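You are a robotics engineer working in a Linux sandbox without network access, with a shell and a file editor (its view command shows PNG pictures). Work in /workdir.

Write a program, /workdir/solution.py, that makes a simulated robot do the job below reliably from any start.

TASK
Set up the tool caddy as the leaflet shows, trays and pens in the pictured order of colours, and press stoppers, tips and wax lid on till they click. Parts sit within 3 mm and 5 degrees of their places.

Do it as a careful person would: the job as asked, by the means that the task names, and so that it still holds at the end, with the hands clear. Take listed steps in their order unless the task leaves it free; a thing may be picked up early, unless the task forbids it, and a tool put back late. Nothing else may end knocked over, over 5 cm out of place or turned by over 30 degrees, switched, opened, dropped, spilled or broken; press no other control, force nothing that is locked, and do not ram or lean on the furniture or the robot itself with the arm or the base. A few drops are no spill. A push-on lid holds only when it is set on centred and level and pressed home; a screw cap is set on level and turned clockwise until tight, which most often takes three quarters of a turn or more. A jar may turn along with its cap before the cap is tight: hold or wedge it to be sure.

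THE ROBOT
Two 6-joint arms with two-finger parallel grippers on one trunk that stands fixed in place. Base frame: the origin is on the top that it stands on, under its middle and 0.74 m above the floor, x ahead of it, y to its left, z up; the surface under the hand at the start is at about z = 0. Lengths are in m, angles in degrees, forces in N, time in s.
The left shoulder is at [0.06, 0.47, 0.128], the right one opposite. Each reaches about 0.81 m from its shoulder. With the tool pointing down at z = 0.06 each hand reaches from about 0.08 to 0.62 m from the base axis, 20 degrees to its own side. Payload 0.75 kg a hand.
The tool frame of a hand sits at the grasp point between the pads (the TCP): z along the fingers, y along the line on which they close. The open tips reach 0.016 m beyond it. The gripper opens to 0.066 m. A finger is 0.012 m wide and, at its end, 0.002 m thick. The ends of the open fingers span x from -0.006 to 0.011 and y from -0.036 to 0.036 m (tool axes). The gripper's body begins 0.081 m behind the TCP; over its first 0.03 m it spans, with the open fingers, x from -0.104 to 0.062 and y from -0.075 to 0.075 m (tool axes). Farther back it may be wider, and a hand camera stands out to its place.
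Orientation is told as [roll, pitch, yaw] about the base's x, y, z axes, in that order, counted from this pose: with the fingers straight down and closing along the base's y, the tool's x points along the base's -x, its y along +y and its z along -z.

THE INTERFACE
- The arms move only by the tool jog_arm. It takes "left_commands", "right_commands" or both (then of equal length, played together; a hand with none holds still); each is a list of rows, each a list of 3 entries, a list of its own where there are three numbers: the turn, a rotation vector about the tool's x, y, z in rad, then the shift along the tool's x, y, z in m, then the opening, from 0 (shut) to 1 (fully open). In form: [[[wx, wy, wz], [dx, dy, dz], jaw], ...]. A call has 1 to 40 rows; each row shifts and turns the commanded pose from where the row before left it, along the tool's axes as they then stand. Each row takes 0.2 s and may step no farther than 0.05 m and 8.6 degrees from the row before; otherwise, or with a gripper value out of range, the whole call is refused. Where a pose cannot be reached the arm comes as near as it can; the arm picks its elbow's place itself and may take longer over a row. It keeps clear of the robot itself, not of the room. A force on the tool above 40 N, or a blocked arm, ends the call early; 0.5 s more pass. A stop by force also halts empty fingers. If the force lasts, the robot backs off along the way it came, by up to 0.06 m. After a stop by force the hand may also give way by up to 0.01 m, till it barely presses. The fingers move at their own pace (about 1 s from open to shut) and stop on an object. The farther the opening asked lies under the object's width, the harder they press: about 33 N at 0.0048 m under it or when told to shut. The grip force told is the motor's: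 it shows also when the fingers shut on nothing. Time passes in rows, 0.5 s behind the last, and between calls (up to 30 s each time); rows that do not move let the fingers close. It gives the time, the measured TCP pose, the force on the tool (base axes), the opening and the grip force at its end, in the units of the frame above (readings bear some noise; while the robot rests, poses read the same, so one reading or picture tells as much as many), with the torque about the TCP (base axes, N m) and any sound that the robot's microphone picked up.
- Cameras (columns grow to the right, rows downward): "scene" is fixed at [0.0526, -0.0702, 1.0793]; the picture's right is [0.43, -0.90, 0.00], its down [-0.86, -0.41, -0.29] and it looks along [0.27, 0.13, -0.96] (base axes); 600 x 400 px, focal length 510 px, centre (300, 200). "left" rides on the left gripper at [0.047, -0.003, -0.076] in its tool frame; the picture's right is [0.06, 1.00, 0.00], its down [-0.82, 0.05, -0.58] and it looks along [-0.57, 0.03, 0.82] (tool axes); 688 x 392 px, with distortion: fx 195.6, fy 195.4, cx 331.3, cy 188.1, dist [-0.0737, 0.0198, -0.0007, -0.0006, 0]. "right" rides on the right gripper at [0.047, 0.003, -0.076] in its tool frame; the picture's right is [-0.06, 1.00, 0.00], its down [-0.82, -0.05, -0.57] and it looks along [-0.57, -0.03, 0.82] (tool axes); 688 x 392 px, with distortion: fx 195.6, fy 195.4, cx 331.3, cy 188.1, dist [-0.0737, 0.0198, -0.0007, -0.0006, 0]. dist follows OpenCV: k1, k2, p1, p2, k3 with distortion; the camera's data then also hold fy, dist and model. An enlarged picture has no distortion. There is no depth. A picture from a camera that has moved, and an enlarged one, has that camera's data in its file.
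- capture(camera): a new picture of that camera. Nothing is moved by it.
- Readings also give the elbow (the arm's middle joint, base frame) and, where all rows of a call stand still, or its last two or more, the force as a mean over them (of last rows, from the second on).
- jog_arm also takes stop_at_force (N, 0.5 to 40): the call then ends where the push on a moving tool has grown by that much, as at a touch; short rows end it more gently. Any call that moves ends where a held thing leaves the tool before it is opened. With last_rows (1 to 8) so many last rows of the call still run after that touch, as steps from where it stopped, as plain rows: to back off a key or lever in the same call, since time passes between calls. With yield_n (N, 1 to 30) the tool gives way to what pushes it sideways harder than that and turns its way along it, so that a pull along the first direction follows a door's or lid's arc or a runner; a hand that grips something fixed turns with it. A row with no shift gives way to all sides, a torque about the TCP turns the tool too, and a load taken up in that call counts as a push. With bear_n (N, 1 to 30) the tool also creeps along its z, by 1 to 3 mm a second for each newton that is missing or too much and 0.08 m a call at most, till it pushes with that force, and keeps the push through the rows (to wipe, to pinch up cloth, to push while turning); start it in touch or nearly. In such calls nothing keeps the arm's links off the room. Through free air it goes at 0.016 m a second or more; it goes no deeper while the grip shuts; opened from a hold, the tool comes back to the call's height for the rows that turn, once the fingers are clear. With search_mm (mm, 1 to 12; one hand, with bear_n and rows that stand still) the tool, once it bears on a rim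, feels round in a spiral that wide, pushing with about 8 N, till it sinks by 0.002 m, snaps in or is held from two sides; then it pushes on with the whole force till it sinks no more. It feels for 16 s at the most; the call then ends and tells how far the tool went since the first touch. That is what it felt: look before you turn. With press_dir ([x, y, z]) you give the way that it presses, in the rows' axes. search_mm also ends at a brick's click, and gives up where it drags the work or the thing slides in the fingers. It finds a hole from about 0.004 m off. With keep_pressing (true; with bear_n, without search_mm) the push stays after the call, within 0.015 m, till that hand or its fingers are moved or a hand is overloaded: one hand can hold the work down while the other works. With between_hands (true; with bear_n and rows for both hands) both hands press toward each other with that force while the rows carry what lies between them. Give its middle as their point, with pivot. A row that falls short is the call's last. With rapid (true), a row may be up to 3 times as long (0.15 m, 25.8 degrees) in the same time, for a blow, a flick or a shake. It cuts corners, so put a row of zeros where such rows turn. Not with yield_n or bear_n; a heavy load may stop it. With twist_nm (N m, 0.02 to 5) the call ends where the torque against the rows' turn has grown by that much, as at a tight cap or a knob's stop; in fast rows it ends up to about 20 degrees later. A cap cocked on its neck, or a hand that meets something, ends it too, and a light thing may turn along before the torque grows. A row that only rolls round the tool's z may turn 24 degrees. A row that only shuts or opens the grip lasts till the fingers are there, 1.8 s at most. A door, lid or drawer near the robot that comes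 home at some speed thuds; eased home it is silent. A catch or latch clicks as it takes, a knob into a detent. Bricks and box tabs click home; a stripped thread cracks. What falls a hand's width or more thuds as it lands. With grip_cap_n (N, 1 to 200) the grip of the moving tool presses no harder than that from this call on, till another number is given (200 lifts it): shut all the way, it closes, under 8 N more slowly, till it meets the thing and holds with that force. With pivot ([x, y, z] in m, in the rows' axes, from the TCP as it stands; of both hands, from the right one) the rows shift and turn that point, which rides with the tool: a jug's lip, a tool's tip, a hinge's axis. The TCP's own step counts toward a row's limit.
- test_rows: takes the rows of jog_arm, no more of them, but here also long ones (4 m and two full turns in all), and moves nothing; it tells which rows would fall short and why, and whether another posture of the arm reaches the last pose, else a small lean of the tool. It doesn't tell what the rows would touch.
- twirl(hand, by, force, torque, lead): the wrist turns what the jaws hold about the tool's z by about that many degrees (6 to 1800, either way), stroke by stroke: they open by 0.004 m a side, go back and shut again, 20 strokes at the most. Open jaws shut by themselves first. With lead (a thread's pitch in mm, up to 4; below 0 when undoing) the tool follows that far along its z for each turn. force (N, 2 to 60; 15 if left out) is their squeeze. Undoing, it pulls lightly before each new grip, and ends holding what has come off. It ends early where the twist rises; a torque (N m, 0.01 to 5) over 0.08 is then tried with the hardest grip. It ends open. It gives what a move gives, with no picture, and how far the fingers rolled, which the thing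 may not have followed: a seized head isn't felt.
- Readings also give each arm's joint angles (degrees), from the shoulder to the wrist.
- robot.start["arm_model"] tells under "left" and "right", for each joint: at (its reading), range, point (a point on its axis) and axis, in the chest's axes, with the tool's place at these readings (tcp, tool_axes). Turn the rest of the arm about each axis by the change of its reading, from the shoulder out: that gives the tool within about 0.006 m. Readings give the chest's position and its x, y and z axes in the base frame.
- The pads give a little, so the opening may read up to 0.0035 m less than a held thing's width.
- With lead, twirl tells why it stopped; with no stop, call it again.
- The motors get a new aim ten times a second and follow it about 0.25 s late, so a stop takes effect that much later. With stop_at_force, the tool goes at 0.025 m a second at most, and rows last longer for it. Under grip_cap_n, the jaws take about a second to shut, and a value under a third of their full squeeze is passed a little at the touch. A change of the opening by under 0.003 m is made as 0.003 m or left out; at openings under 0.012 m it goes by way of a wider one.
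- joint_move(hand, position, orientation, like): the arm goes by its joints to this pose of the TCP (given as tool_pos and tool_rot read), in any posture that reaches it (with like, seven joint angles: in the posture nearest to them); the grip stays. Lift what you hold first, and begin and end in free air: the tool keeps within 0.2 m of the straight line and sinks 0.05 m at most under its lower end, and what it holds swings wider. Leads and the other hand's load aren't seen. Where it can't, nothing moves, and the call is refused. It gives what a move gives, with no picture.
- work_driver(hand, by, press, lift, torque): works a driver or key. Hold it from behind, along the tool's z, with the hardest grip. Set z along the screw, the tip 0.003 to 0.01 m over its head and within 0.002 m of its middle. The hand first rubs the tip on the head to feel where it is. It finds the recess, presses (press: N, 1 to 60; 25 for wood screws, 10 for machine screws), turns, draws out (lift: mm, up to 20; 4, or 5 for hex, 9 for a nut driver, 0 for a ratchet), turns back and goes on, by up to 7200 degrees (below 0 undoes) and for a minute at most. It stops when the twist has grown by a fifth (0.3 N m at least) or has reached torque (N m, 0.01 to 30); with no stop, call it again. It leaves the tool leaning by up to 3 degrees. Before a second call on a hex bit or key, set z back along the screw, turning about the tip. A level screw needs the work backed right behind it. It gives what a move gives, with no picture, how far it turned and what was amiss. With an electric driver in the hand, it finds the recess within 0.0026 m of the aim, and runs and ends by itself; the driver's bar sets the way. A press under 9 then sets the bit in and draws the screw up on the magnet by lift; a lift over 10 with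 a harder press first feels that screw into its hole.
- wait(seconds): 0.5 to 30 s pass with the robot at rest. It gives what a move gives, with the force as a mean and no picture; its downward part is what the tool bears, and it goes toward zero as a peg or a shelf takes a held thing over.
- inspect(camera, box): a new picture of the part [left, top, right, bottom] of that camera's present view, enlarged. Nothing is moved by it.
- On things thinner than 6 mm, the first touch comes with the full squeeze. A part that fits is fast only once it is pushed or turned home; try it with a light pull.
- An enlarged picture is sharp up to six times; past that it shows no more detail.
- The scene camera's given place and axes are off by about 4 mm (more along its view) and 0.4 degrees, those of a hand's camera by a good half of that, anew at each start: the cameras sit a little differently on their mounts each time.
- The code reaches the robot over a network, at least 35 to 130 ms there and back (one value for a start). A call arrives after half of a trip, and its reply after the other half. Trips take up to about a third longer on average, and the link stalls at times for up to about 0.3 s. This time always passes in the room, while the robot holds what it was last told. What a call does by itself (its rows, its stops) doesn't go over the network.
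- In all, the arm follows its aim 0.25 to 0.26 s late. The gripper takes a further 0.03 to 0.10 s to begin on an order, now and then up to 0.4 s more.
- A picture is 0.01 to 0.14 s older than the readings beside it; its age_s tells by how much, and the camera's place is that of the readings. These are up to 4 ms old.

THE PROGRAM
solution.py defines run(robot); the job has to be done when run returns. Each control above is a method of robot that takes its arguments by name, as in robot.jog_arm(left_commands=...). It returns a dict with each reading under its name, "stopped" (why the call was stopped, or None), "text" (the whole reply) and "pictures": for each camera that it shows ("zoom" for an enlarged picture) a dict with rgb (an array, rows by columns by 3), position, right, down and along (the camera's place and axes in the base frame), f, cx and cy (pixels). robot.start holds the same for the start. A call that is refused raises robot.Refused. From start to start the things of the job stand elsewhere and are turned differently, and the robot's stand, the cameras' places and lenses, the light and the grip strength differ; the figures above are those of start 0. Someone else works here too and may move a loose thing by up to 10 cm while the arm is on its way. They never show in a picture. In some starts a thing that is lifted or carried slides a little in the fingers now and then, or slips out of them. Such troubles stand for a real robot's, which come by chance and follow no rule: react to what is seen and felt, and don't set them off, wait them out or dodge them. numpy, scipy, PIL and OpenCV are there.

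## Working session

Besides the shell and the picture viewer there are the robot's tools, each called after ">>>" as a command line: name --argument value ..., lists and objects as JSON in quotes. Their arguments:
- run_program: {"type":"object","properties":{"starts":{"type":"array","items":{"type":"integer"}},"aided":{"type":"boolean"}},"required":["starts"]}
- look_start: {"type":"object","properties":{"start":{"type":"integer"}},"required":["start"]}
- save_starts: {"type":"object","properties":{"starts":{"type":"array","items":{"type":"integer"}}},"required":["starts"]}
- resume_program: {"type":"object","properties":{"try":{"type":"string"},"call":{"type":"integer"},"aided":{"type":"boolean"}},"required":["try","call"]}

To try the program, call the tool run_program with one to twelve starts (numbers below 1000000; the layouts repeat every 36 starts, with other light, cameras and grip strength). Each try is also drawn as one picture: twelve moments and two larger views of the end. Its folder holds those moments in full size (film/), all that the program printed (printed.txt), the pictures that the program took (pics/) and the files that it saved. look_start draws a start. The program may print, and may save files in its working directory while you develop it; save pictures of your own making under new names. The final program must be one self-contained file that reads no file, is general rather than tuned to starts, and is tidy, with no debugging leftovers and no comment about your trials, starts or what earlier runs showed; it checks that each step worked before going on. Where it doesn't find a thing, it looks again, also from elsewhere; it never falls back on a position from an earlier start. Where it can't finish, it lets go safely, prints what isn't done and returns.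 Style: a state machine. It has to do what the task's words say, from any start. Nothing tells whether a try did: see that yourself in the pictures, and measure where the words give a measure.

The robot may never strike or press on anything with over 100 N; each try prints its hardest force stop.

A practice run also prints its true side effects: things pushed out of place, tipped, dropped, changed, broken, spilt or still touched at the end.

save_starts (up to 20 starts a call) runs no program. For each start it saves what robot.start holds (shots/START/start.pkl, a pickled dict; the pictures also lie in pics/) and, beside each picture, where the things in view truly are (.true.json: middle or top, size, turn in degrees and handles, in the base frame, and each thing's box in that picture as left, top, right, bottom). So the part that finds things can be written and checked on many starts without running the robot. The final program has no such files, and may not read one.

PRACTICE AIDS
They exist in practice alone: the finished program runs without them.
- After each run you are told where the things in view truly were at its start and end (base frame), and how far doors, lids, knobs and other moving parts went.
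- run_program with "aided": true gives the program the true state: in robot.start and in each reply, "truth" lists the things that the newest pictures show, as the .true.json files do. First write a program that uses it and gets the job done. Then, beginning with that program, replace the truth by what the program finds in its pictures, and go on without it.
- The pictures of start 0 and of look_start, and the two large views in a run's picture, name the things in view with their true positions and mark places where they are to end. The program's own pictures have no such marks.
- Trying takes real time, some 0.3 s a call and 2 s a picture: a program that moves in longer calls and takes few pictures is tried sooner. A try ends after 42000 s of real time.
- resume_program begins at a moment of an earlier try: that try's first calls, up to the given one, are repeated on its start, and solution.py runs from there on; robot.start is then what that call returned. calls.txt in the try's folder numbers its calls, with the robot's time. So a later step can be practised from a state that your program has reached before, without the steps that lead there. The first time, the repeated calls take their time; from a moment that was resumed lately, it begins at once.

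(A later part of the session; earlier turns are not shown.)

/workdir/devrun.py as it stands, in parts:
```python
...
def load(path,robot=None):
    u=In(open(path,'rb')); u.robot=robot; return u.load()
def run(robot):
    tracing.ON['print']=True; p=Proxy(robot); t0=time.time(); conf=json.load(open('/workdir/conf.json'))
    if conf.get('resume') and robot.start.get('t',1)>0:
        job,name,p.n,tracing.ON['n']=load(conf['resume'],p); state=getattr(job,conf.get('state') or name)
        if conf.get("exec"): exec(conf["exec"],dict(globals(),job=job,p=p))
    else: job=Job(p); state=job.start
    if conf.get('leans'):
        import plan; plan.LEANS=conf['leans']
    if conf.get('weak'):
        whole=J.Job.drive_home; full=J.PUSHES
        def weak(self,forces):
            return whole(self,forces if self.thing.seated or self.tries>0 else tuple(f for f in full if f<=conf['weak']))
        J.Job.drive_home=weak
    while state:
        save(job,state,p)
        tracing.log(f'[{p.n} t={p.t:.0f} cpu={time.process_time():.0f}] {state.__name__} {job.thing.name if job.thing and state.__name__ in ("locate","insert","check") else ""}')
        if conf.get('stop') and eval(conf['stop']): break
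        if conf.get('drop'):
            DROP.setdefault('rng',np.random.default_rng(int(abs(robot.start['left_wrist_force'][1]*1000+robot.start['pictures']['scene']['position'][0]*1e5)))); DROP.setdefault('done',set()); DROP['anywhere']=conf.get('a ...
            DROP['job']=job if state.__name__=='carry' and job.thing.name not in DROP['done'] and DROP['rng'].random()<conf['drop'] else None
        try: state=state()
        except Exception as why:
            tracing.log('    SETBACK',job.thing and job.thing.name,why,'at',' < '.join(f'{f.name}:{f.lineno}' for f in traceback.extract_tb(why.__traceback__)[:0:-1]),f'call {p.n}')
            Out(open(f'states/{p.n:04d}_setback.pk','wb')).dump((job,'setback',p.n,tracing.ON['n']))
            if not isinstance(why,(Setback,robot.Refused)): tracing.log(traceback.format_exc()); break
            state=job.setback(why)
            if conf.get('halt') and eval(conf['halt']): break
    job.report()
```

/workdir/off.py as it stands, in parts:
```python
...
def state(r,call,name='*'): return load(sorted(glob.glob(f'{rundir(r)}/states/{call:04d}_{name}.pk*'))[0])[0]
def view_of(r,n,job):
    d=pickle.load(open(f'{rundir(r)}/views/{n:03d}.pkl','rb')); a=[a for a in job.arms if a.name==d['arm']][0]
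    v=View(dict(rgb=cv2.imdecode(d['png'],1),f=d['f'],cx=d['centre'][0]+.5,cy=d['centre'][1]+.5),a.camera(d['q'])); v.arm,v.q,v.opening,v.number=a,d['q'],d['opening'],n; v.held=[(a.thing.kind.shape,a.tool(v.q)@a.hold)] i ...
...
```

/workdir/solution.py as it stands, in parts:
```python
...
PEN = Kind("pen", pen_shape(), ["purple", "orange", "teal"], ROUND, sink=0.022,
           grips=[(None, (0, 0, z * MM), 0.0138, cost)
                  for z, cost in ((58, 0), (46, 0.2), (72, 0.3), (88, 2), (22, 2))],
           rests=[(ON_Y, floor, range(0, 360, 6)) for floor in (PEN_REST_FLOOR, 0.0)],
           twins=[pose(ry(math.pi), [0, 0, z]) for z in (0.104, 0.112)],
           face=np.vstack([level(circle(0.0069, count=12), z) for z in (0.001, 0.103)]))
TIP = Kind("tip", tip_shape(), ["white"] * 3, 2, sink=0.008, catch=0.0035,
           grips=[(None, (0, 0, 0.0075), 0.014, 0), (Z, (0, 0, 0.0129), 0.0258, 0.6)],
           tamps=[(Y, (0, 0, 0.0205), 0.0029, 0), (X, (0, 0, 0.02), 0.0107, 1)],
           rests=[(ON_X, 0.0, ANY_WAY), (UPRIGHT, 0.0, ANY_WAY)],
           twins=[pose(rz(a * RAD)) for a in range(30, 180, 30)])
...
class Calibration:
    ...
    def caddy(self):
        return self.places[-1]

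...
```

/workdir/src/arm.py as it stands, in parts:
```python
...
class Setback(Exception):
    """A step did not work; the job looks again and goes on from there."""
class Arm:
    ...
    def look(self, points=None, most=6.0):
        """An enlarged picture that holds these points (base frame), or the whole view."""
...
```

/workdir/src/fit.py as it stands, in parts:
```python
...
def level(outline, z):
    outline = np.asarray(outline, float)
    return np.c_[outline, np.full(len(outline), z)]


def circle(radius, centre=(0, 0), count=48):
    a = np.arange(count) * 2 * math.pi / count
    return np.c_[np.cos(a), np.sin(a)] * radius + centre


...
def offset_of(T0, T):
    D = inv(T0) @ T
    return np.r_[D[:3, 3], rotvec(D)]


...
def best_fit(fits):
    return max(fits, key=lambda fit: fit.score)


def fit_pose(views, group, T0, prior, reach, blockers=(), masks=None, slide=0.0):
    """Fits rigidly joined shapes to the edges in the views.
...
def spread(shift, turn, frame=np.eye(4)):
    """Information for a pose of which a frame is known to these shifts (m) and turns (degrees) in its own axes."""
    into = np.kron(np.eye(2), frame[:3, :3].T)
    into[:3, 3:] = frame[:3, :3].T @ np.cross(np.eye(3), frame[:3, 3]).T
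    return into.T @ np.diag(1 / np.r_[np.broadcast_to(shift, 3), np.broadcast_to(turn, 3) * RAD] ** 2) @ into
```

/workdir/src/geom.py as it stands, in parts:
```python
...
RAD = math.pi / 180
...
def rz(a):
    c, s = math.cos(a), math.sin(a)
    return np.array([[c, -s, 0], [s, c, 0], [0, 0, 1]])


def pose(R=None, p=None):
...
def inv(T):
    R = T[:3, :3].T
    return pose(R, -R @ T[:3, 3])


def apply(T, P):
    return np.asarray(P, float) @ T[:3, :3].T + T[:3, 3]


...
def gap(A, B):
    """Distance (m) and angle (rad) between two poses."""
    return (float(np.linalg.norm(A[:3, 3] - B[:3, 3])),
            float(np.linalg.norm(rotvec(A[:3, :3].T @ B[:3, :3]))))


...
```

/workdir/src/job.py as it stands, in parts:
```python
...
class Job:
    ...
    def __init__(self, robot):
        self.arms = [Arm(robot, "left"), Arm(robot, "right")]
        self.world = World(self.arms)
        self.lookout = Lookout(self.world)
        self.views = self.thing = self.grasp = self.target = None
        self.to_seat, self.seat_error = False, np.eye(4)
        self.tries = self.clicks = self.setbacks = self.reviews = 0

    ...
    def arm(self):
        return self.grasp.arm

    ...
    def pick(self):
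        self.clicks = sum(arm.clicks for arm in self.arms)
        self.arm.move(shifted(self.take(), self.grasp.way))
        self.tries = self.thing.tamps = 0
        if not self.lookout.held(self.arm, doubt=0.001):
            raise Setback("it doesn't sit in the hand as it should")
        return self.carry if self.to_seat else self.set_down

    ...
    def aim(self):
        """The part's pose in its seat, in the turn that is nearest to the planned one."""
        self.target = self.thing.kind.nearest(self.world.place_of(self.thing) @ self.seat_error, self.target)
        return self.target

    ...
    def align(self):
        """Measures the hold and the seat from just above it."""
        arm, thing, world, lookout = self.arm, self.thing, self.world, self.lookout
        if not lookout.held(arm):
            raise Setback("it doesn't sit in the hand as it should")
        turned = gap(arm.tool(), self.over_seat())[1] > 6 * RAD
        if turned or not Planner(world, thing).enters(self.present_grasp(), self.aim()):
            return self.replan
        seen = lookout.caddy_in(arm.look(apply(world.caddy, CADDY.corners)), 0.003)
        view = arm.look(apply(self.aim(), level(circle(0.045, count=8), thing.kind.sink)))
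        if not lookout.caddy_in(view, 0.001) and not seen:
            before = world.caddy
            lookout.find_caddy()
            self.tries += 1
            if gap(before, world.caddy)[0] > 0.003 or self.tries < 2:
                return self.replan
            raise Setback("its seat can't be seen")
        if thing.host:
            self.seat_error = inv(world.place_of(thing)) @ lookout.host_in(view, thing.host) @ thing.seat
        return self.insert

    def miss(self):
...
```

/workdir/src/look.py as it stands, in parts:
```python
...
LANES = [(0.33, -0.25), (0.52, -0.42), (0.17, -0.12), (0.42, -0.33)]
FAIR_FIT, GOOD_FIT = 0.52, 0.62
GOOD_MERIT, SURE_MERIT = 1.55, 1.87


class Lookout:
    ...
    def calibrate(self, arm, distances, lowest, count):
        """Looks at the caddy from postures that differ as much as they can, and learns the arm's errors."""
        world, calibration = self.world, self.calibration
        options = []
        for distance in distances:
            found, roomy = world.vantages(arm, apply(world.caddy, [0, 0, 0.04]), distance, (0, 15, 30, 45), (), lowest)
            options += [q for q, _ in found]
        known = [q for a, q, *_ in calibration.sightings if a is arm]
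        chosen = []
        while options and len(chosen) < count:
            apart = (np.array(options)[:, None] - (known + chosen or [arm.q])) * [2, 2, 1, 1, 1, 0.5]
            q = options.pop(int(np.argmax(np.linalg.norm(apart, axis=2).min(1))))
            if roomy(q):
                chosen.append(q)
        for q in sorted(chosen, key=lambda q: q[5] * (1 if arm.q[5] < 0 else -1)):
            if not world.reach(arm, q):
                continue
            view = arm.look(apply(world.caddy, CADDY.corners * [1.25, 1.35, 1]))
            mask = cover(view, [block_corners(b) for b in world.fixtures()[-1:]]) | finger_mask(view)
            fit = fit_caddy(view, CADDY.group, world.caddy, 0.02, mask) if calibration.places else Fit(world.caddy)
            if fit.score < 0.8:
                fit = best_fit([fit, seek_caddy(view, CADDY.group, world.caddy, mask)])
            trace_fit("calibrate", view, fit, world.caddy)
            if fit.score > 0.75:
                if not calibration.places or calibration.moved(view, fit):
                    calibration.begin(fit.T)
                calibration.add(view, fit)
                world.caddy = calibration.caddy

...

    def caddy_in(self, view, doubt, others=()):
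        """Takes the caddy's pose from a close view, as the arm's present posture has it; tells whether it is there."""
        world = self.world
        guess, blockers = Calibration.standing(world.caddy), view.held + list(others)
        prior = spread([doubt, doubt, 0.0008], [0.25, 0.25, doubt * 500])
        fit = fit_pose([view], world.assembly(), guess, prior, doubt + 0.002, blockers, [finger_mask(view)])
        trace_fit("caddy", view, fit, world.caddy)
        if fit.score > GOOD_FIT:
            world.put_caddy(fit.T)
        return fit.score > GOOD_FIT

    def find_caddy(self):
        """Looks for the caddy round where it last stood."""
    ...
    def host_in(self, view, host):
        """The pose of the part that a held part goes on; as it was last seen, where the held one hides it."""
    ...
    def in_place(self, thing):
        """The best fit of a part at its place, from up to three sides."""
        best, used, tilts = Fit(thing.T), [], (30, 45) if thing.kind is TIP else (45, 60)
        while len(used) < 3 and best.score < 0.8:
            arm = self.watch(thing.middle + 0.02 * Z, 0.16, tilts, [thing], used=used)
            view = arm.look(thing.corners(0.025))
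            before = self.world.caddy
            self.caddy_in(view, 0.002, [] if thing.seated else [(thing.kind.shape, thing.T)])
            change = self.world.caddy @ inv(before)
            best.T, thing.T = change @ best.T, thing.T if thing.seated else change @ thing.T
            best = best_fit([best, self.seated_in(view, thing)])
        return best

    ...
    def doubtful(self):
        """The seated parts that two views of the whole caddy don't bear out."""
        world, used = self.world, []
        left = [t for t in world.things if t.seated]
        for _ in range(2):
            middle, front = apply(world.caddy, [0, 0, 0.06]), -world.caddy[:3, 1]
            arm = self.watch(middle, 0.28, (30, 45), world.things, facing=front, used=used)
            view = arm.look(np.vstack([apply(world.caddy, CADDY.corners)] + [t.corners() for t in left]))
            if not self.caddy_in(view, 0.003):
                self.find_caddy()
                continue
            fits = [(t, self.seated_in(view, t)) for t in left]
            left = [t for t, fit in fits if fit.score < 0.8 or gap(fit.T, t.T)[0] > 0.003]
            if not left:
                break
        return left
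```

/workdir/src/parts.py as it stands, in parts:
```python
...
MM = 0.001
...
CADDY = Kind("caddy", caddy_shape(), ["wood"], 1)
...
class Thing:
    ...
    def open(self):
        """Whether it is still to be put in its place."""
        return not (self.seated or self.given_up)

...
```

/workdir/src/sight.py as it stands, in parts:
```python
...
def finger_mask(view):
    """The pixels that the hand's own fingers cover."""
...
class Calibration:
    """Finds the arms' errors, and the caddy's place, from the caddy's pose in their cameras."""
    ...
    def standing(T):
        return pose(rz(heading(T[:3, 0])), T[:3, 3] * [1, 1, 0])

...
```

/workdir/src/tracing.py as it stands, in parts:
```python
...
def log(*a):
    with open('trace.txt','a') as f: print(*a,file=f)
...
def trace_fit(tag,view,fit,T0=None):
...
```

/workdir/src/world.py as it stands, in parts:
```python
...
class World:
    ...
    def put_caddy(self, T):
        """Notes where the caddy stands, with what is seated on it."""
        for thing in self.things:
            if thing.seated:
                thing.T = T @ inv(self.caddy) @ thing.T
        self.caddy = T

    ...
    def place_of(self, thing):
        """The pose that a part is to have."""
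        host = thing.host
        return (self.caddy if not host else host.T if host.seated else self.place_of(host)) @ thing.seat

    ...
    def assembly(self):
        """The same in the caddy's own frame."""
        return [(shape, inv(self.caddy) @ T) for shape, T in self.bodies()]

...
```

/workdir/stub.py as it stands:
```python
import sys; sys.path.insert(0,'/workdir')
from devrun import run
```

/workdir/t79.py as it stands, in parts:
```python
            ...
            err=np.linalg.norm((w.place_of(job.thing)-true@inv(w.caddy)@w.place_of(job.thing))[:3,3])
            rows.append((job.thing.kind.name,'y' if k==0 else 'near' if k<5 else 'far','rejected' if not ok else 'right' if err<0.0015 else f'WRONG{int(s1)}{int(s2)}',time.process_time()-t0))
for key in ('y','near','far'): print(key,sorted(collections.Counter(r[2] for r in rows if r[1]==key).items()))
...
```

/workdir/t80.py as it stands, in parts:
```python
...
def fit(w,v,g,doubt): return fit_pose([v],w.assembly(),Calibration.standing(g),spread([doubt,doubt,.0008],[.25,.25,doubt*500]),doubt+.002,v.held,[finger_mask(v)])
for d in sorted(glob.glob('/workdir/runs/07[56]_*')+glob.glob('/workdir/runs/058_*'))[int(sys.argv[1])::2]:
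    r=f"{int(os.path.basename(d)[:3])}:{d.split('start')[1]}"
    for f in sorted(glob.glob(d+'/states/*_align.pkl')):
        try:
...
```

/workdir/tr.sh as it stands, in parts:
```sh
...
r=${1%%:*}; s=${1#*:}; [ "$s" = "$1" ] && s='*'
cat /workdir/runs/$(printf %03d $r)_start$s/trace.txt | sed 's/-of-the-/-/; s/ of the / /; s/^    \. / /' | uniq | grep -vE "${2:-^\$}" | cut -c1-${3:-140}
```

```bash
cd /workdir && cat > e1.py <<'E'
def sub(path, old, new):
    s = open(path).read(); assert s.count(old) == 1, (path, old, s.count(old)); open(path, 'w').write(s.replace(old, new))
L, J = 'src/look.py', 'src/job.py'
sub(L, "FAIR_FIT, GOOD_FIT = 0.52, 0.62", "FAIR_FIT, GOOD_FIT, SURE_FIT = 0.52, 0.62, 0.8")
sub(L, "def caddy_in(self, view, doubt, others=()):", "def caddy_in(self, view, doubt, others=(), least=GOOD_FIT):")
sub(L, '''        fit = fit_pose([view], world.assembly(), guess, prior, doubt + 0.002, blockers, [finger_mask(view)])
        trace_fit("caddy", view, fit, world.caddy)
        if fit.score > GOOD_FIT:
            world.put_caddy(fit.T)
        return fit.score > GOOD_FIT
''', '''        fit, *beside = (fit_pose([view], world.assembly(), guess @ pose(None, steps * doubt * Y), prior,
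                                 doubt + 0.002, blockers, [finger_mask(view)]) for steps in (0, -3, 3))
        fit = best_fit([fit] + [f for f in beside if f.score > max(fit.score + 0.1, SURE_FIT)])
        trace_fit("caddy", view, fit, world.caddy)
        if fit.score > least:
            world.put_caddy(fit.T)
        return fit.score > least
''')
sub(J, '''        seen = lookout.caddy_in(arm.look(apply(world.caddy, CADDY.corners)), 0.003)
        view = arm.look(apply(self.aim(), level(circle(0.045, count=8), thing.kind.sink)))
        if not lookout.caddy_in(view, 0.001) and not seen:
            before = world.caddy
            lookout.find_caddy()
            self.tries += 1
            if gap(before, world.caddy)[0] > 0.003 or self.tries < 2:
                return self.replan
            raise Setback("its seat can't be seen")
        if thing.host:
            self.seat_error = inv(world.place_of(thing)) @ lookout.host_in(view, thing.host) @ thing.seat
        return self.insert
''', '''        view = arm.look(apply(world.caddy, CADDY.corners))
        seen = lookout.caddy_in(view, 0.003, least=GOOD_FIT if self.sought else SURE_FIT)
        if not seen and not self.sought:
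            return self.seek
        view = arm.look(apply(self.aim(), level(circle(0.045, count=8), thing.kind.sink)))
        if not lookout.caddy_in(view, 0.001) and not seen:
            return self.seek
        if thing.host:
            self.seat_error = inv(world.place_of(thing)) @ lookout.host_in(view, thing.host) @ thing.seat
        return self.insert

    def seek(self):
        """Looks for the caddy from farther off, since it isn't plainly where it was."""
        before = self.world.caddy
        self.tries, self.sought = self.tries + self.sought, True
        self.lookout.find_caddy()
        if gap(before, self.world.caddy)[0] < 0.003 and self.tries >= 2:
            raise Setback("its seat can't be seen")
        return self.replan
''')
sub(J, "        self.to_seat, self.seat_error = False, np.eye(4)\n", "        self.to_seat, self.sought, self.seat_error = False, False, np.eye(4)\n")
sub(J, "        self.tries = self.thing.tamps = 0\n", "        self.tries, self.thing.tamps, self.sought = 0, 0, False\n")
s = open(L).read()
s = s.replace("if fit.score < 0.8:", "if fit.score < SURE_FIT:").replace("best.score < 0.8:", "best.score < SURE_FIT:").replace("if fit.score < 0.8 or", "if fit.score < SURE_FIT or")
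open(L, 'w').write(s)
E
python e1.py && diff src/look.py src_bak7/look.py | grep '^<' ; cat > t81.py <<'E'
"""does the multi-start ever flip a good fit? and the effect on shifted caddies, with find_caddy left out"""
from off import *
import sys,collections,re
C=collections.Counter(); rng=np.random.default_rng(0)
def fit(w,v,doubt,others=()): return fit_pose([v],w.assembly(),Calibration.standing(w.caddy),spread([doubt,doubt,.0008],[.25,.25,doubt*500]),doubt+.002,v.held+list(others),[finger_mask(v)])
for d in sorted(glob.glob('/workdir/runs/07[56]_*')+glob.glob('/workdir/runs/05[258]_*'))[int(sys.argv[1])::2]:
    r=f"{int(os.path.basename(d)[:3])}:{d.split('start')[1]}"
    for f in sorted(glob.glob(d+'/states/*_align.pkl')+glob.glob(d+'/states/*_check.pkl')):
        try:
            job,name,_,n=load(f); w=job.world; L=job.lookout; t=job.thing
            steps=[(view_of(r,n+2,job),.003,()),(view_of(r,n+3,job),.001,())] if name=='align' else [(view_of(r,n+1,job),.002,[] if t.seated else [(t.kind.shape,t.T)])]
        except Exception: continue
        for v,doubt,o in steps:
            f0=fit(w,v,doubt,o); L.caddy_in(v,doubt,o); flip=f0.score>GOOD_FIT and gap(f0.T,w.caddy)[0]>1e-5; C[doubt,flip]+=1
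            if flip: print(r,n,doubt,t.name,round(f0.score,2),offset_of(f0.T,w.caddy)[:3]*1000)
        if name=='align':
            true=w.caddy; seat=(inv(w.caddy)@w.place_of(t))[:3,3]
            w.put_caddy(true@pose(rz(rng.normal(0,1)*RAD),[rng.normal(0,.001),rng.choice([-1,1])*rng.uniform(.005,.013),0]))
            ok=L.caddy_in(steps[0][0],.003,least=SURE_FIT); C['y','rejected' if not ok else 'right' if np.linalg.norm(apply(inv(true)@w.caddy,seat)-seat)<.0015 else 'WRONG']+=1
print(sorted(C.items(),key=str))
E
time (python t81.py 0 > a.txt 2>&1 & python t81.py 1 > b.txt 2>&1; wait); cat a.txt b.txt
```

```text
< FAIR_FIT, GOOD_FIT, SURE_FIT = 0.52, 0.62, 0.8
<             if fit.score < SURE_FIT:
<     def caddy_in(self, view, doubt, others=(), least=GOOD_FIT):
<         fit, *beside = (fit_pose([view], world.assembly(), guess @ pose(None, steps * doubt * Y), prior,
<                                  doubt + 0.002, blockers, [finger_mask(view)]) for steps in (0, -3, 3))
<         fit = best_fit([fit] + [f for f in beside if f.score > max(fit.score + 0.1, SURE_FIT)])
<         if fit.score > least:
<         return fit.score > least
<             if fit.score < SURE_FIT:
<         while len(used) < 3 and best.score < SURE_FIT:
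<             left = [t for t, fit in fits if fit.score < SURE_FIT or gap(fit.T, t.T)[0] > 0.003]
55:3024 45 0.001 green tray 0.83 [-0.8754 -3.0192  0.1862]
[(('y', 'WRONG'), 20), (('y', 'rejected'), 51), (('y', 'right'), 220), ((0.001, False), 290), ((0.001, True), 1), ((0.002, False), 295), ((0.003, False), 291)]
[(('y', 'WRONG'), 9), (('y', 'rejected'), 49), (('y', 'right'), 228), ((0.001, False), 286), ((0.002, False), 301), ((0.003, False), 286)]
real	1m31.942s
user	2m54.500s
sys	0m1.991s
```

```bash
cd /workdir && cat > e1.py <<'E'
def sub(path, old, new):
    s = open(path).read(); assert s.count(old) == 1, (path, old, s.count(old)); open(path, 'w').write(s.replace(old, new))
L, J = 'src/look.py', 'src/job.py'
sub(L, '''    def caddy_in(self, view, doubt, others=(), least=GOOD_FIT):
        """Takes the caddy's pose from a close view, as the arm's present posture has it; tells whether it is there."""
''', '''    def caddy_in(self, view, doubt, others=(), least=GOOD_FIT, shifts=()):
        """Takes the caddy's pose from a close view, as the arm's present posture has it; tells whether it is there.

        A fit may mistake one long edge for the next; shifts are further guesses across these edges.
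        """
''')
sub(L, '''guess @ pose(None, steps * doubt * Y), prior,
                                 doubt + 0.002, blockers, [finger_mask(view)]) for steps in (0, -3, 3))
        fit = best_fit([fit] + [f for f in beside if f.score > max(fit.score + 0.1, SURE_FIT)])
''', '''guess @ pose(None, shift * Y), prior,
                                 doubt + 0.002, blockers, [finger_mask(view)]) for shift in (0, *shifts))
        fit = best_fit([fit] + [f for f in beside if f.score > max(fit.score + 0.07, SURE_FIT)])
''')
sub(L, "GOOD_MERIT, SURE_MERIT = 1.55, 1.87\n", "GOOD_MERIT, SURE_MERIT = 1.55, 1.87\nEDGE_SHIFTS = np.array([-12, -9, -6, -3, 3, 6, 9, 12]) * MM\n")
sub(J, "least=GOOD_FIT if self.sought else SURE_FIT)", "least=GOOD_FIT if self.sought else SURE_FIT, shifts=EDGE_SHIFTS)")
E
python e1.py; sed -i 's/L.caddy_in(v,doubt,o)/L.caddy_in(v,doubt,o,shifts=EDGE_SHIFTS if doubt==.003 else ())/; s/least=SURE_FIT)/least=SURE_FIT,shifts=EDGE_SHIFTS)/; s/^            ok=L.caddy_in\(.*\)$/            ok=L.caddy_in\1\n            e=apply(inv(true)@w.caddy,seat)-seat\n            if ok and np.linalg.norm(e)>.0015: print("wrong",r,n,t.name,e*1000)/' t81.py
time (python t81.py 0 > a.txt 2>&1 & python t81.py 1 > b.txt 2>&1; wait); cat a.txt b.txt
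```

```text
wrong 52:2472 170 tip of the teal pen [-1.8459 -0.0057 -0.9575]
wrong 52:2472 174 tip of the teal pen [ 2.0559  1.2773 -0.6416]
wrong 52:2546 176 tip of the orange pen [1.2983 0.2647 1.7305]
wrong 52:2694 142 orange pen [ 0.2253 -0.0415 -1.537 ]
wrong 52:2842 127 purple pen [-0.1551 -0.0796  1.8769]
wrong 52:2842 148 tip of the purple pen [-0.3179 -0.1763 -2.0678]
wrong 55:3024 45 green tray [-0.4864 -1.5609  0.2051]
wrong 58:3172 133 purple pen [-0.9165 -0.0416 -3.7387]
wrong 58:3172 140 orange pen [-0.5889  0.0528 -2.0038]
wrong 58:3246 136 orange pen [ 0.7833  2.6743 -2.3993]
wrong 58:3320 44 green tray [-0.4596  0.1219 -1.4337]
wrong 58:3468 142 teal pen [ 0.4548  0.516  -2.1082]
wrong 75:6428 44 green tray [-0.3519  2.2348  1.7084]
wrong 76:6464 143 orange pen [ 0.0884  0.2531 -2.2095]
wrong 76:6464 157 tip of the purple pen [0.4506 0.0469 2.1461]
wrong 76:6761 138 teal pen [ 0.3089 -0.1958  1.5773]
[(('y', 'WRONG'), 16), (('y', 'rejected'), 7), (('y', 'right'), 268), ((0.001, False), 291), ((0.002, False), 295), ((0.003, False), 291)]
wrong 52:2509 146 tip of the purple pen [-1.077   0.0958 -2.0199]
wrong 52:2583 132 purple pen [ 0.049  -0.199   2.3907]
wrong 52:2731 147 tip of the purple pen [-1.1177  0.0048 -1.7357]
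wrong 52:2805 152 teal pen [ 1.3504 -0.1047 -1.242 ]
wrong 55:3061 175 tip of the orange pen [-1.5884 -0.0869 -0.233 ]
wrong 58:3357 156 tip of the purple pen [-0.7497  0.3803 -2.4511]
wrong 58:3431 129 purple pen [-0.2327  0.0348 -1.5259]
wrong 58:3505 151 tip of the purple pen [-0.5931  0.4115 -1.6946]
wrong 76:6798 136 purple pen [ 0.8396 -0.0958 -1.5656]
[(('y', 'WRONG'), 9), (('y', 'rejected'), 10), (('y', 'right'), 267), ((0.001, False), 286), ((0.002, False), 301), ((0.003, False), 286)]
real	2m12.037s
user	4m16.833s
sys	0m1.780s
```

```bash
cd /workdir && python - <<'E'
s=open('devrun.py').read()
s=s.replace("        if conf.get('drop'):\n","""        if conf.get('shift') and state.__name__=='carry' and not job.sought:
            J.SURE_FIT=1.0 if job.thing.kind in (PEN,TIP) else 0.8
            if job.thing.kind not in (PEN,TIP) and job.tries==0:
                rg=np.random.default_rng(p.n); a=rg.uniform(0,6.3); d=rg.uniform(0.005,conf['shift'])*np.array([np.cos(a),np.sin(a),0])
                job.world.put_caddy(job.world.caddy@pose(rz(rg.normal(0,2)*RAD),d)); tracing.log('    INJECTED caddy shift',d*1000)
        if conf.get('drop'):
""",1)
open('devrun.py','w').write(s)
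E
echo '{"shift":0.06}' > conf.json && cp stub.py solution.py
```

```text
(no output)
```

>>> run_program --starts '[7279,7316,7353,7390]'

```text
start 7279: the program ran to its end; ended at 2047 s after 1353 calls; force stops 4, the hardest at 49 N; side effects: none; picture: runs/079_start7279/film.png
truly, at the start (base frame, m): tool caddy middle [0.258, 0.087, 0.017], turned 28.0 degrees; spouted tray middle [0.466, 0.097, 0.009], turned -176.0 degrees; spouted tray middle [0.369, 0.547, 0.009], turned 93.0 degrees; spouted tray middle [0.59, 0.363, 0.009], turned 173.0 degrees; spouted tray middle [0.195, 0.327, 0.009], turned 93.0 degrees; resin pen middle [0.283, -0.238, 0.019], turned -101.0 degrees; resin pen middle [0.301, -0.142, 0.019], turned -101.0 degrees; resin pen middle [0.292, -0.191, 0.019], turned -101.0 degrees; wax pot middle [0.464, -0.075, 0.011], turned -80.0 degrees; spout stopper middle [0.395, 0.284, 0.005], turned -49.0 degrees; spout stopper middle [0.456, 0.256, 0.005], turned -161.0 degrees; spout stopper middle [0.489, 0.384, 0.005], turned -138.0 degrees; spout stopper middle [0.335, 0.425, 0.005], turned 22.0 degrees; placer tip middle [0.477, 0.002, 0.007], turned 58.0 degrees; placer tip middle [0.198, -0.175, 0.007], turned 131.0 degrees; placer tip middle [0.447, -0.163, 0.007], turned 40.0 degrees
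truly, at the end (base frame, m): tool caddy middle [0.21, 0.147, 0.017], turned 22.0 degrees; spouted tray middle [0.131, 0.087, 0.021], turned 22.0 degrees; spouted tray middle [0.191, 0.111, 0.021], turned 21.0 degrees; spouted tray middle [0.249, 0.135, 0.021], turned 22.0 degrees; spouted tray middle [0.309, 0.158, 0.021], turned 22.0 degrees; resin pen middle [0.099, 0.165, 0.068], turned -162.0 degrees; resin pen middle [0.155, 0.188, 0.068], turned -165.0 degrees; resin pen middle [0.211, 0.209, 0.068], turned 175.0 degrees; wax pot middle [0.277, 0.236, 0.023], turned 5.0 degrees; spout stopper middle [0.295, 0.193, 0.029], turned -158.0 degrees; spout stopper middle [0.117, 0.121, 0.029], turned -158.0 degrees; spout stopper middle [0.177, 0.145, 0.029], turned -159.0 degrees; spout stopper middle [0.235, 0.169, 0.029], turned -158.0 degrees; placer tip middle [0.099, 0.165, 0.13], turned -158.0 degrees; placer tip middle [0.156, 0.188, 0.129], turned -159.0 degrees; placer tip middle [0.211, 0.209, 0.129], turned 23.0 degrees
pink tray: the caddy is not in sight
pink tray: the caddy is not in sight
pink tray: it doesn't go home
pink tray: the caddy is not in sight
blue tray: it doesn't go home
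blue tray: the caddy is not in sight
blue tray: the caddy is not in sight
blue tray: stopped in row 4 (left hand): the force on the tool passed its limit at 43 N (the readings are from after the stop); the commanded pose is now the measured one
blue tray: stopped in row 5 (left hand): the force on the tool passed its limit at 45 N (the readings are from after the stop); the commanded pose is now the measured one
blue tray: stopped in row 4 (left hand): the force on the tool passed its limit at 49 N (the readings are from after the stop); the commanded pose is now the measured one
blue tray: stopped in row 6 (left hand): the force on the tool passed its limit at 46 N (the readings are from after the stop); the commanded pose is now the measured one
blue tray: it doesn't go home
blue tray: the caddy is not in sight
blue tray: the caddy is not in sight
blue tray: the caddy is not in sight
blue tray: the caddy is not in sight
The caddy is set up.

start 7316: the program ran to its end; ended at 1244 s after 793 calls; force stops 0; side effects: none; picture: runs/079_start7316/film.png
truly, at the start (base frame, m): tool caddy middle [0.28, 0.03, 0.017], turned -90.0 degrees; spouted tray middle [0.128, 0.306, 0.009], turned -104.0 degrees; spouted tray middle [0.331, 0.3, 0.009], turned -123.0 degrees; spouted tray middle [0.29, 0.405, 0.009], turned -92.0 degrees; spouted tray middle [0.109, 0.047, 0.009], turned -151.0 degrees; resin pen middle [0.226, -0.301, 0.019], turned -100.0 degrees; resin pen middle [0.242, -0.205, 0.019], turned -100.0 degrees; resin pen middle [0.234, -0.254, 0.019], turned -100.0 degrees; wax pot middle [0.082, -0.093, 0.011], turned -90.0 degrees; spout stopper middle [0.4, 0.09, 0.005], turned -26.0 degrees; spout stopper middle [0.467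, 0.394, 0.005], turned 124.0 degrees; spout stopper middle [0.395, 0.383, 0.005], turned -96.0 degrees; spout stopper middle [0.428, 0.299, 0.005], turned -149.0 degrees; placer tip middle [0.415, 0.022, 0.007], turned -117.0 degrees; placer tip middle [0.398, -0.35, 0.007], turned -138.0 degrees; placer tip middle [0.41, -0.229, 0.007], turned -101.0 degrees
truly, at the end (base frame, m): tool caddy middle [0.28, 0.03, 0.017], turned -90.0 degrees; spouted tray middle [0.255, 0.126, 0.021], turned -90.0 degrees; spouted tray middle [0.255, 0.062, 0.021], turned -90.0 degrees; spouted tray middle [0.255, -0.002, 0.021], turned -90.0 degrees; spouted tray middle [0.254, -0.066, 0.021], turned -90.0 degrees; resin pen middle [0.338, 0.126, 0.068], turned 114.0 degrees; resin pen middle [0.338, 0.066, 0.068], turned 102.0 degrees; resin pen middle [0.338, 0.006, 0.068], turned 66.0 degrees; wax pot middle [0.338, -0.066, 0.023], turned 177.0 degrees; spout stopper middle [0.292, 0.062, 0.029], turned 90.0 degrees; spout stopper middle [0.291, -0.067, 0.029], turned 90.0 degrees; spout stopper middle [0.292, -0.002, 0.029], turned 90.0 degrees; spout stopper middle [0.292, 0.126, 0.029], turned 90.0 degrees; placer tip middle [0.338, 0.006, 0.129], turned -90.0 degrees; placer tip middle [0.338, 0.066, 0.129], turned -91.0 degrees; placer tip middle [0.338, 0.126, 0.129], turned -90.0 degrees
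pink tray: it has moved
lid of the wax pot: the wax pot isn't as it should be
lid of the wax pot: the wax pot isn't as it should be
The caddy is set up.

start 7353: the program ran to its end; ended at 2024 s after 1373 calls; force stops 0; side effects: none; picture: runs/079_start7353/film.png
truly, at the start (base frame, m): tool caddy middle [0.25, -0.066, 0.017], turned -172.0 degrees; spouted tray middle [0.346, 0.302, 0.009], turned -71.0 degrees; spouted tray middle [0.461, 0.121, 0.009], turned -9.0 degrees; spouted tray middle [0.495, 0.407, 0.009], turned -119.0 degrees; spouted tray middle [0.304, 0.17, 0.009], turned -91.0 degrees; resin pen middle [0.236, -0.4, 0.019], turned -105.0 degrees; resin pen middle [0.261, -0.306, 0.019], turned -105.0 degrees; resin pen middle [0.248, -0.354, 0.019], turned -105.0 degrees; wax pot middle [0.19, -0.221, 0.011], turned -102.0 degrees; spout stopper middle [0.219, 0.144, 0.005], turned -100.0 degrees; spout stopper middle [0.247, 0.102, 0.005], turned 124.0 degrees; spout stopper middle [0.443, -0.049, 0.005], turned -6.0 degrees; spout stopper middle [0.318, 0.089, 0.005], turned 167.0 degrees; placer tip middle [0.398, 0.162, 0.007], turned -108.0 degrees; placer tip middle [0.477, -0.319, 0.007], turned -151.0 degrees; placer tip middle [0.266, -0.246, 0.007], turned 86.0 degrees
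truly, at the end (base frame, m): tool caddy middle [0.25, -0.067, 0.017], turned -171.0 degrees; spouted tray middle [0.342, -0.026, 0.021], turned -171.0 degrees; spouted tray middle [0.215, -0.046, 0.021], turned -171.0 degrees; spouted tray middle [0.293, -0.033, 0.027], turned -150.0 degrees; spouted tray middle [0.151, -0.055, 0.021], turned -172.0 degrees; resin pen middle [0.354, -0.11, 0.068], turned -157.0 degrees; resin pen middle [0.295, -0.119, 0.068], turned 152.0 degrees; resin pen middle [0.235, -0.128, 0.068], turned 156.0 degrees; wax pot middle [0.164, -0.139, 0.023], turned -49.0 degrees; spout stopper middle [0.347, -0.062, 0.029], turned -172.0 degrees; spout stopper middle [0.247, 0.102, 0.005], turned 124.0 degrees; spout stopper middle [0.156, -0.091, 0.029], turned -172.0 degrees; spout stopper middle [0.282, -0.072, 0.026], turned 8.0 degrees; placer tip middle [0.354, -0.11, 0.129], turned -172.0 degrees; placer tip middle [0.295, -0.119, 0.129], turned 9.0 degrees; placer tip middle [0.235, -0.128, 0.129], turned -172.0 degrees
pink tray: it was not where it was thought to be
pink tray: it was not where it was thought to be
pink tray: it was not where it was thought to be
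pink tray: it was not where it was thought to be
pink tray: it was not where it was thought to be
pink tray: it was not where it was thought to be
pink tray: it was not where it was thought to be
pink tray: it was not where it was thought to be
stopper of the green tray: it doesn't go home
stopper of the blue tray: there is no free way
pink tray: it was not where it was thought to be
pink tray: it was not where it was thought to be
pink tray: it was not where it was thought to be
pink tray: it was not where it was thought to be
Not done: pink tray, stopper of the white tray, stopper of the pink tray

start 7390: the program ran to its end; ended at 1381 s after 904 calls; force stops 0; side effects: none; picture: runs/079_start7390/film.png
truly, at the start (base frame, m): tool caddy middle [0.365, -0.003, 0.017], turned -100.0 degrees; spouted tray middle [0.52, 0.391, 0.009], turned 59.0 degrees; spouted tray middle [0.371, 0.266, 0.009], turned 75.0 degrees; spouted tray middle [0.395, 0.463, 0.009], turned 127.0 degrees; spouted tray middle [0.178, 0.105, 0.009], turned -51.0 degrees; resin pen middle [0.242, -0.397, 0.019], turned -82.0 degrees; resin pen middle [0.228, -0.3, 0.019], turned -82.0 degrees; resin pen middle [0.235, -0.35, 0.019], turned -82.0 degrees; wax pot middle [0.209, -0.169, 0.011], turned 129.0 degrees; spout stopper middle [0.269, 0.199, 0.005], turned -143.0 degrees; spout stopper middle [0.461, 0.214, 0.005], turned -179.0 degrees; spout stopper middle [0.333, 0.348, 0.005], turned -10.0 degrees; spout stopper middle [0.161, 0.204, 0.005], turned 40.0 degrees; placer tip middle [0.204, -0.064, 0.007], turned 124.0 degrees; placer tip middle [0.29, -0.238, 0.007], turned 49.0 degrees; placer tip middle [0.41, -0.37, 0.007], turned 61.0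 degrees
truly, at the end (base frame, m): tool caddy middle [0.365, -0.003, 0.017], turned -100.0 degrees; spouted tray middle [0.356, 0.096, 0.021], turned -100.0 degrees; spouted tray middle [0.346, 0.033, 0.021], turned -101.0 degrees; spouted tray middle [0.334, -0.029, 0.021], turned -101.0 degrees; spouted tray middle [0.323, -0.092, 0.021], turned -101.0 degrees; resin pen middle [0.439, 0.081, 0.068], turned 116.0 degrees; resin pen middle [0.429, 0.022, 0.068], turned 88.0 degrees; resin pen middle [0.418, -0.037, 0.068], turned 72.0 degrees; wax pot middle [0.404, -0.108, 0.023], turned 77.0 degrees; spout stopper middle [0.393, 0.089, 0.029], turned 80.0 degrees; spout stopper middle [0.37, -0.036, 0.029], turned 79.0 degrees; spout stopper middle [0.359, -0.099, 0.029], turned 80.0 degrees; spout stopper middle [0.382, 0.026, 0.029], turned 80.0 degrees; placer tip middle [0.418, -0.037, 0.129], turned -101.0 degrees; placer tip middle [0.439, 0.081, 0.129], turned 80.0 degrees; placer tip middle [0.429, 0.022, 0.129], turned -101.0 degrees
white tray: the caddy is not in sight
white tray: the caddy is not in sight
white tray: it has moved
blue tray: the caddy is not in sight
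blue tray: the caddy is not in sight
blue tray: its seat can't be seen
The caddy is set up.
```

```bash
cd /workdir && grep -E "calibrate " runs/079_start7279/trace.txt | cut -c1-90 | tail -9; for s in 7353 7279 7390 7316; do echo == $s; grep -E "INJECTED|find-caddy|SETBACK|\] (insert|review)" runs/079_start$s/trace.txt | sed 's/ at [a-z_]*:[0-9].*//; s/cpu=[0-9]*//; s/INJECTED caddy//; s/^ *//' | cut -c1-80 | head -$([ $s = 7353 ] && echo 24 || echo 34); done
```

```text
    . fit 032_calibrate 0.94 [1.0 -0.2 0.1][-0.1 -0.5 0.1]
    . fit 033_calibrate 0.91 [0.5 0.6 -0.7][0.0 0.2 0.0]
    . fit 034_calibrate 0.91 [-0.0 0.5 -0.2][-0.1 -0.0 -0.1]
    . fit 035_calibrate 0.92 [0.5 -0.2 0.0][-0.1 -0.1 0.1]
    . fit 036_calibrate 0.95 [-47.4 59.4 -0.1][0.3 0.1 -6.2]
    . fit 037_calibrate 0.95 [0.6 1.2 2.0][0.0 -0.0 0.0]
    . fit 038_calibrate 0.97 [0.6 -0.1 -0.8][-0.1 0.2 0.1]
    . fit 039_calibrate 0.95 [0.1 -0.1 -1.0][0.1 0.0 -0.0]
    . fit 040_calibrate 0.98 [-0.5 0.0 -0.5][0.0 -0.1 -0.0]
== 7353
shift [-14.19 -16.     0.  ]
. fit 058_find-caddy 0.91 [-10.5 -18.0 -4.0][0.1 3.9 -0.8]
[131 t=247 ] insert green tray
shift [-43.98   8.43   0.  ]
. fit 069_find-caddy 0.92 [-108.0 -8.8 -0.0][-0.2 -0.1 -2.7]
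[171 t=305 ] insert white tray
shift [ 35.31 -39.03   0.  ]
shift [ 28.8  -34.42   0.  ]
. fit 093_find-caddy 0.67 [75.4 -62.6 -0.8][1.6 -1.0 2.9]
SETBACK pink tray it was not where it was thought to be
. fit 109_find-caddy 0.90 [62.7 10.9 0.5][0.4 0.3 0.1]
SETBACK pink tray it was not where it was thought to be
. fit 128_find-caddy 0.80 [0.4 -1.1 -0.3][0.1 -0.1 -0.0]
SETBACK pink tray it was not where it was thought to be
shift [-24.51 -20.89   0.  ]
. fit 149_find-caddy 0.90 [-20.6 -24.0 0.6][-0.8 -0.7 2.4]
[351 t=587 ] insert blue tray
. fit 156_find-caddy 0.87 [0.7 -0.5 -0.4][-0.4 -0.0 0.0]
SETBACK pink tray it was not where it was thought to be
. fit 178_find-caddy 0.76 [-0.1 -0.1 -0.0][-0.1 0.0 -0.1]
SETBACK pink tray it was not where it was thought to be
. fit 188_find-caddy 0.79 [0.1 0.0 0.0][0.0 -0.1 0.1]
SETBACK pink tray it was not where it was thought to be
. fit 207_find-caddy 0.79 [0.0 -0.6 -0.6][-0.0 0.0 -0.0]
== 7279
shift [-10.86  -9.83   0.  ]
. fit 048_find-caddy 0.98 [5.8 13.4 0.1][0.0 -0.0 -1.3]
[96 t=196 ] insert green tray
shift [ 9.82 -9.53  0.  ]
. fit 059_find-caddy 0.97 [-12.4 5.7 0.3][-0.3 0.2 2.9]
[127 t=236 ] insert white tray
shift [-22.61 -27.04   0.  ]
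. fit 070_find-caddy 0.48 [61.5 112.4 -1.1][0.9 10.8 72.8]
. fit 071_find-caddy 0.44 [1.1 9.3 -5.1][1.5 3.9 -0.2]
. fit 072_find-caddy 0.44 [-2.5 8.0 3.2][6.7 -1.5 1.3]
SETBACK pink tray the caddy is not in sight
. fit 077_find-caddy 0.47 [7.9 2.6 -19.5][6.6 -5.5 1.5]
. fit 078_find-caddy 0.44 [3.7 8.2 -4.8][-1.8 0.8 -1.4]
. fit 079_find-caddy 0.42 [-3.4 11.1 2.1][10.5 -1.4 1.7]
SETBACK pink tray the caddy is not in sight
[179 t=319 ] review 
. fit 083_find-caddy 0.61 [11.1 63.0 -27.9][1.3 -2.2 -24.0]
. fit 084_find-caddy 0.92 [10.4 33.5 0.3][-0.2 0.1 -4.8]
shift [  4.93 -23.42   0.  ]
. fit 091_find-caddy 0.63 [-5.1 0.3 -9.3][9.7 -3.7 0.6]
[213 t=379 ] insert pink tray
[226 t=392 ] insert pink tray
[241 t=407 ] insert pink tray
[254 t=420 ] insert pink tray
SETBACK pink tray it doesn't go home
[275 t=450 ] review 
shift [ -8.82 -42.13   0.  ]
. fit 124_find-caddy 0.63 [12.3 7.0 -12.1][1.5 4.5 -0.9]
. fit 129_find-caddy 0.64 [-1.7 -4.8 1.6][-2.6 3.3 -1.8]
. fit 134_find-caddy 0.61 [-1.9 -0.6 -7.9][1.5 -5.1 0.2]
. fit 135_find-caddy 0.53 [0.1 6.5 -4.2][7.1 -4.6 1.4]
. fit 136_find-caddy 0.50 [15.3 119.6 -15.4][-4.0 -0.5 -66.3]
SETBACK pink tray the caddy is not in sight
[335 t=542 ] review 
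== 7390
shift [-3.06  6.8   0.  ]
[87 t=180 ] insert green tray
shift [ 30.29 -13.56   0.  ]
. fit 055_find-caddy 0.67 [-19.7 82.8 10.6][-0.9 -3.3 88.1]
. fit 060_find-caddy 0.48 [126.0 86.5 -12.4][1.8 -6.4 -48.1]
. fit 061_find-caddy 0.54 [-5.2 -102.0 -18.1][-2.3 0.1 -1.9]
. fit 062_find-caddy 0.57 [53.8 -70.0 6.3][-4.1 -1.0 -79.9]
SETBACK white tray the caddy is not in sight
. fit 067_find-caddy 0.49 [140.5 83.9 -22.7][-0.7 -1.7 -59.5]
. fit 068_find-caddy 0.53 [-14.1 -141.2 -15.9][-0.5 6.0 168.6]
. fit 069_find-caddy 0.54 [47.7 -66.6 18.1][-9.9 3.4 -82.6]
SETBACK white tray the caddy is not in sight
[144 t=269 ] review 
. fit 073_find-caddy 0.94 [38.2 -57.6 -0.0][-0.5 -0.1 -90.5]
SETBACK white tray it has moved
shift [ -2.85 -14.03   0.  ]
. fit 082_find-caddy 0.71 [6.5 -1.6 6.0][1.2 -5.2 -0.2]
[176 t=321 ] insert pink tray
[190 t=335 ] insert pink tray
shift [-31.52  30.27   0.  ]
. fit 097_find-caddy 0.43 [-64.6 -111.7 -17.8][1.3 -6.0 -30.3]
. fit 098_find-caddy 0.41 [-5.0 -6.9 3.7][4.7 3.9 4.9]
. fit 099_find-caddy 0.46 [-11.1 -9.2 21.1][-3.8 3.7 -1.9]
SETBACK blue tray the caddy is not in sight
. fit 104_find-caddy 0.53 [-0.0 3.1 2.3][0.9 -3.6 -1.2]
. fit 105_find-caddy 0.46 [0.9 3.9 9.0][-11.5 -4.9 -0.5]
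. fit 106_find-caddy 0.56 [-15.5 -7.3 8.0][2.6 0.2 -1.6]
SETBACK blue tray the caddy is not in sight
[249 t=439 ] review 
. fit 110_find-caddy 0.92 [-33.8 -25.7 0.5][0.0 -0.2 -2.1]
shift [ 8.29 29.19  0.  ]
. fit 117_find-caddy 0.68 [-10.4 11.5 -2.7][0.5 -2.7 -0.8]
. fit 122_find-caddy 0.88 [-10.7 3.6 -4.6][-0.7 -4.3 -0.9]
. fit 127_find-caddy 0.86 [-0.3 0.0 -4.6][-0.7 -4.2 0.1]
== 7316
shift [11.71 42.08  0.  ]
. fit 049_find-caddy 0.97 [-42.4 12.4 -0.1][0.0 0.2 2.1]
[98 t=196 ] insert green tray
shift [ 43.76 -11.59   0.  ]
. fit 060_find-caddy 0.46 [1.6 -1.4 0.9][4.8 -0.5 1.7]
. fit 061_find-caddy 0.86 [13.1 108.2 0.8][1.2 0.4 1.7]
[131 t=242 ] insert white tray
[146 t=259 ] insert white tray
shift [-31.17 -13.44   0.  ]
. fit 079_find-caddy 0.96 [12.1 -95.5 0.1][-0.1 -0.1 -2.6]
[185 t=311 ] insert white tray
SETBACK pink tray it has moved
shift [ 6.44 -3.9   0.  ]
. fit 094_find-caddy 0.95 [4.4 6.7 -0.6][-0.1 0.0 0.3]
[225 t=368 ] insert pink tray
shift [-31.07 -13.25   0.  ]
. fit 105_find-caddy 0.96 [13.3 -30.7 -0.0][-0.1 -0.1 -1.5]
[262 t=427 ] insert blue tray
shift [ 26.82 -35.22   0.  ]
. fit 116_find-caddy 0.94 [35.7 27.4 -0.2][0.2 -0.0 0.2]
[297 t=481 ] insert stopper of the green tray
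shift [20.67  3.78  0.  ]
. fit 131_find-caddy 0.94 [-4.1 21.6 0.5][-0.1 0.0 0.1]
[347 t=555 ] insert stopper of the white tray
shift [ 2.68 25.23  0.  ]
. fit 146_find-caddy 0.94 [-25.4 3.6 -0.2][-0.1 0.2 -0.8]
[396 t=619 ] insert stopper of the pink tray
shift [ 10.5  -55.98   0.  ]
. fit 157_find-caddy 0.94 [55.8 10.3 -0.4][0.1 -0.2 3.3]
[430 t=669 ] insert stopper of the blue tray
shift [ 6.65 -1.61  0.  ]
. fit 168_find-caddy 0.92 [1.9 6.8 -0.2][0.1 0.1 0.7]
[462 t=724 ] insert wax pot
shift [17.35 14.3   0.  ]
```

```bash
cd /workdir && python - <<'E'
import cv2,glob,numpy as np
fs=['7353/fits/069','7353/fits/058','7316/fits/061','7279/fits/070','7279/fits/071','7390/fits/055','7390/fits/122','7279/fits/083','7279/fits/048']
ims=[cv2.resize(cv2.imread(glob.glob('/workdir/runs/079_start'+f+'_find*')[0]),(600,342)) for f in fs]
cv2.imwrite('/workdir/v/a.png',np.vstack([np.hstack(ims[k:k+3]) for k in (0,3,6)]))
E
echo real caddy jumps in traced runs:; for f in runs/0[3-7]*/trace.txt; do grep -q INJECTED.caddy $f || awk -v f=$f '/_calibrate|_find-caddy/ { s=$0; n++; gsub(/[][]/," ",s); split(s,a," "); d=sqrt(a[5]^2+a[6]^2); if (d>32 && a[4]>0.75 && n>1) print f,n,$0 }' $f; done | cut -c1-130
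```

```text
real caddy jumps in traced runs:
runs/031_start15/trace.txt 17     . fit 160_find-caddy 0.76 [-4.3 70.4 -0.3][-1.1 -0.1 -3.2]
runs/031_start15/trace.txt 18     . fit 165_find-caddy 0.93 [-9.7 -63.5 -0.5][0.2 0.8 0.1]
runs/033_start33/trace.txt 5     . fit 029_calibrate 0.98 [-41.8 21.1 -9.7][0.4 5.9 1.2]
runs/033_start35/trace.txt 5     . fit 029_calibrate 0.97 [38.1 14.8 -2.3][2.4 -1.8 -0.9]
runs/038_start249/trace.txt 5     . fit 029_calibrate 0.98 [-37.6 22.4 -14.4][0.1 5.8 1.0]
runs/052_start2509/trace.txt 2     . fit 026_calibrate 0.90 [-30.5 -20.4 -2.8][-0.1 0.8 -174.8]
runs/052_start2805/trace.txt 5     . fit 029_calibrate 0.96 [-40.8 10.7 -2.9][-1.5 5.8 2.1]
runs/052_start2805/trace.txt 10     . fit 034_calibrate 0.96 [-0.8 -41.3 1.7][-0.2 -0.4 0.3]
runs/052_start2879/trace.txt 5     . fit 029_calibrate 0.98 [40.8 10.4 3.3][2.1 -1.9 -0.7]
runs/075_start6613/trace.txt 3     . fit 027_calibrate 0.94 [-36.8 -34.9 -9.0][-1.7 -2.9 -174.7]
runs/075_start6613/trace.txt 4     . fit 028_calibrate 0.88 [40.3 1.3 19.7][3.6 -3.6 -3.3]
```

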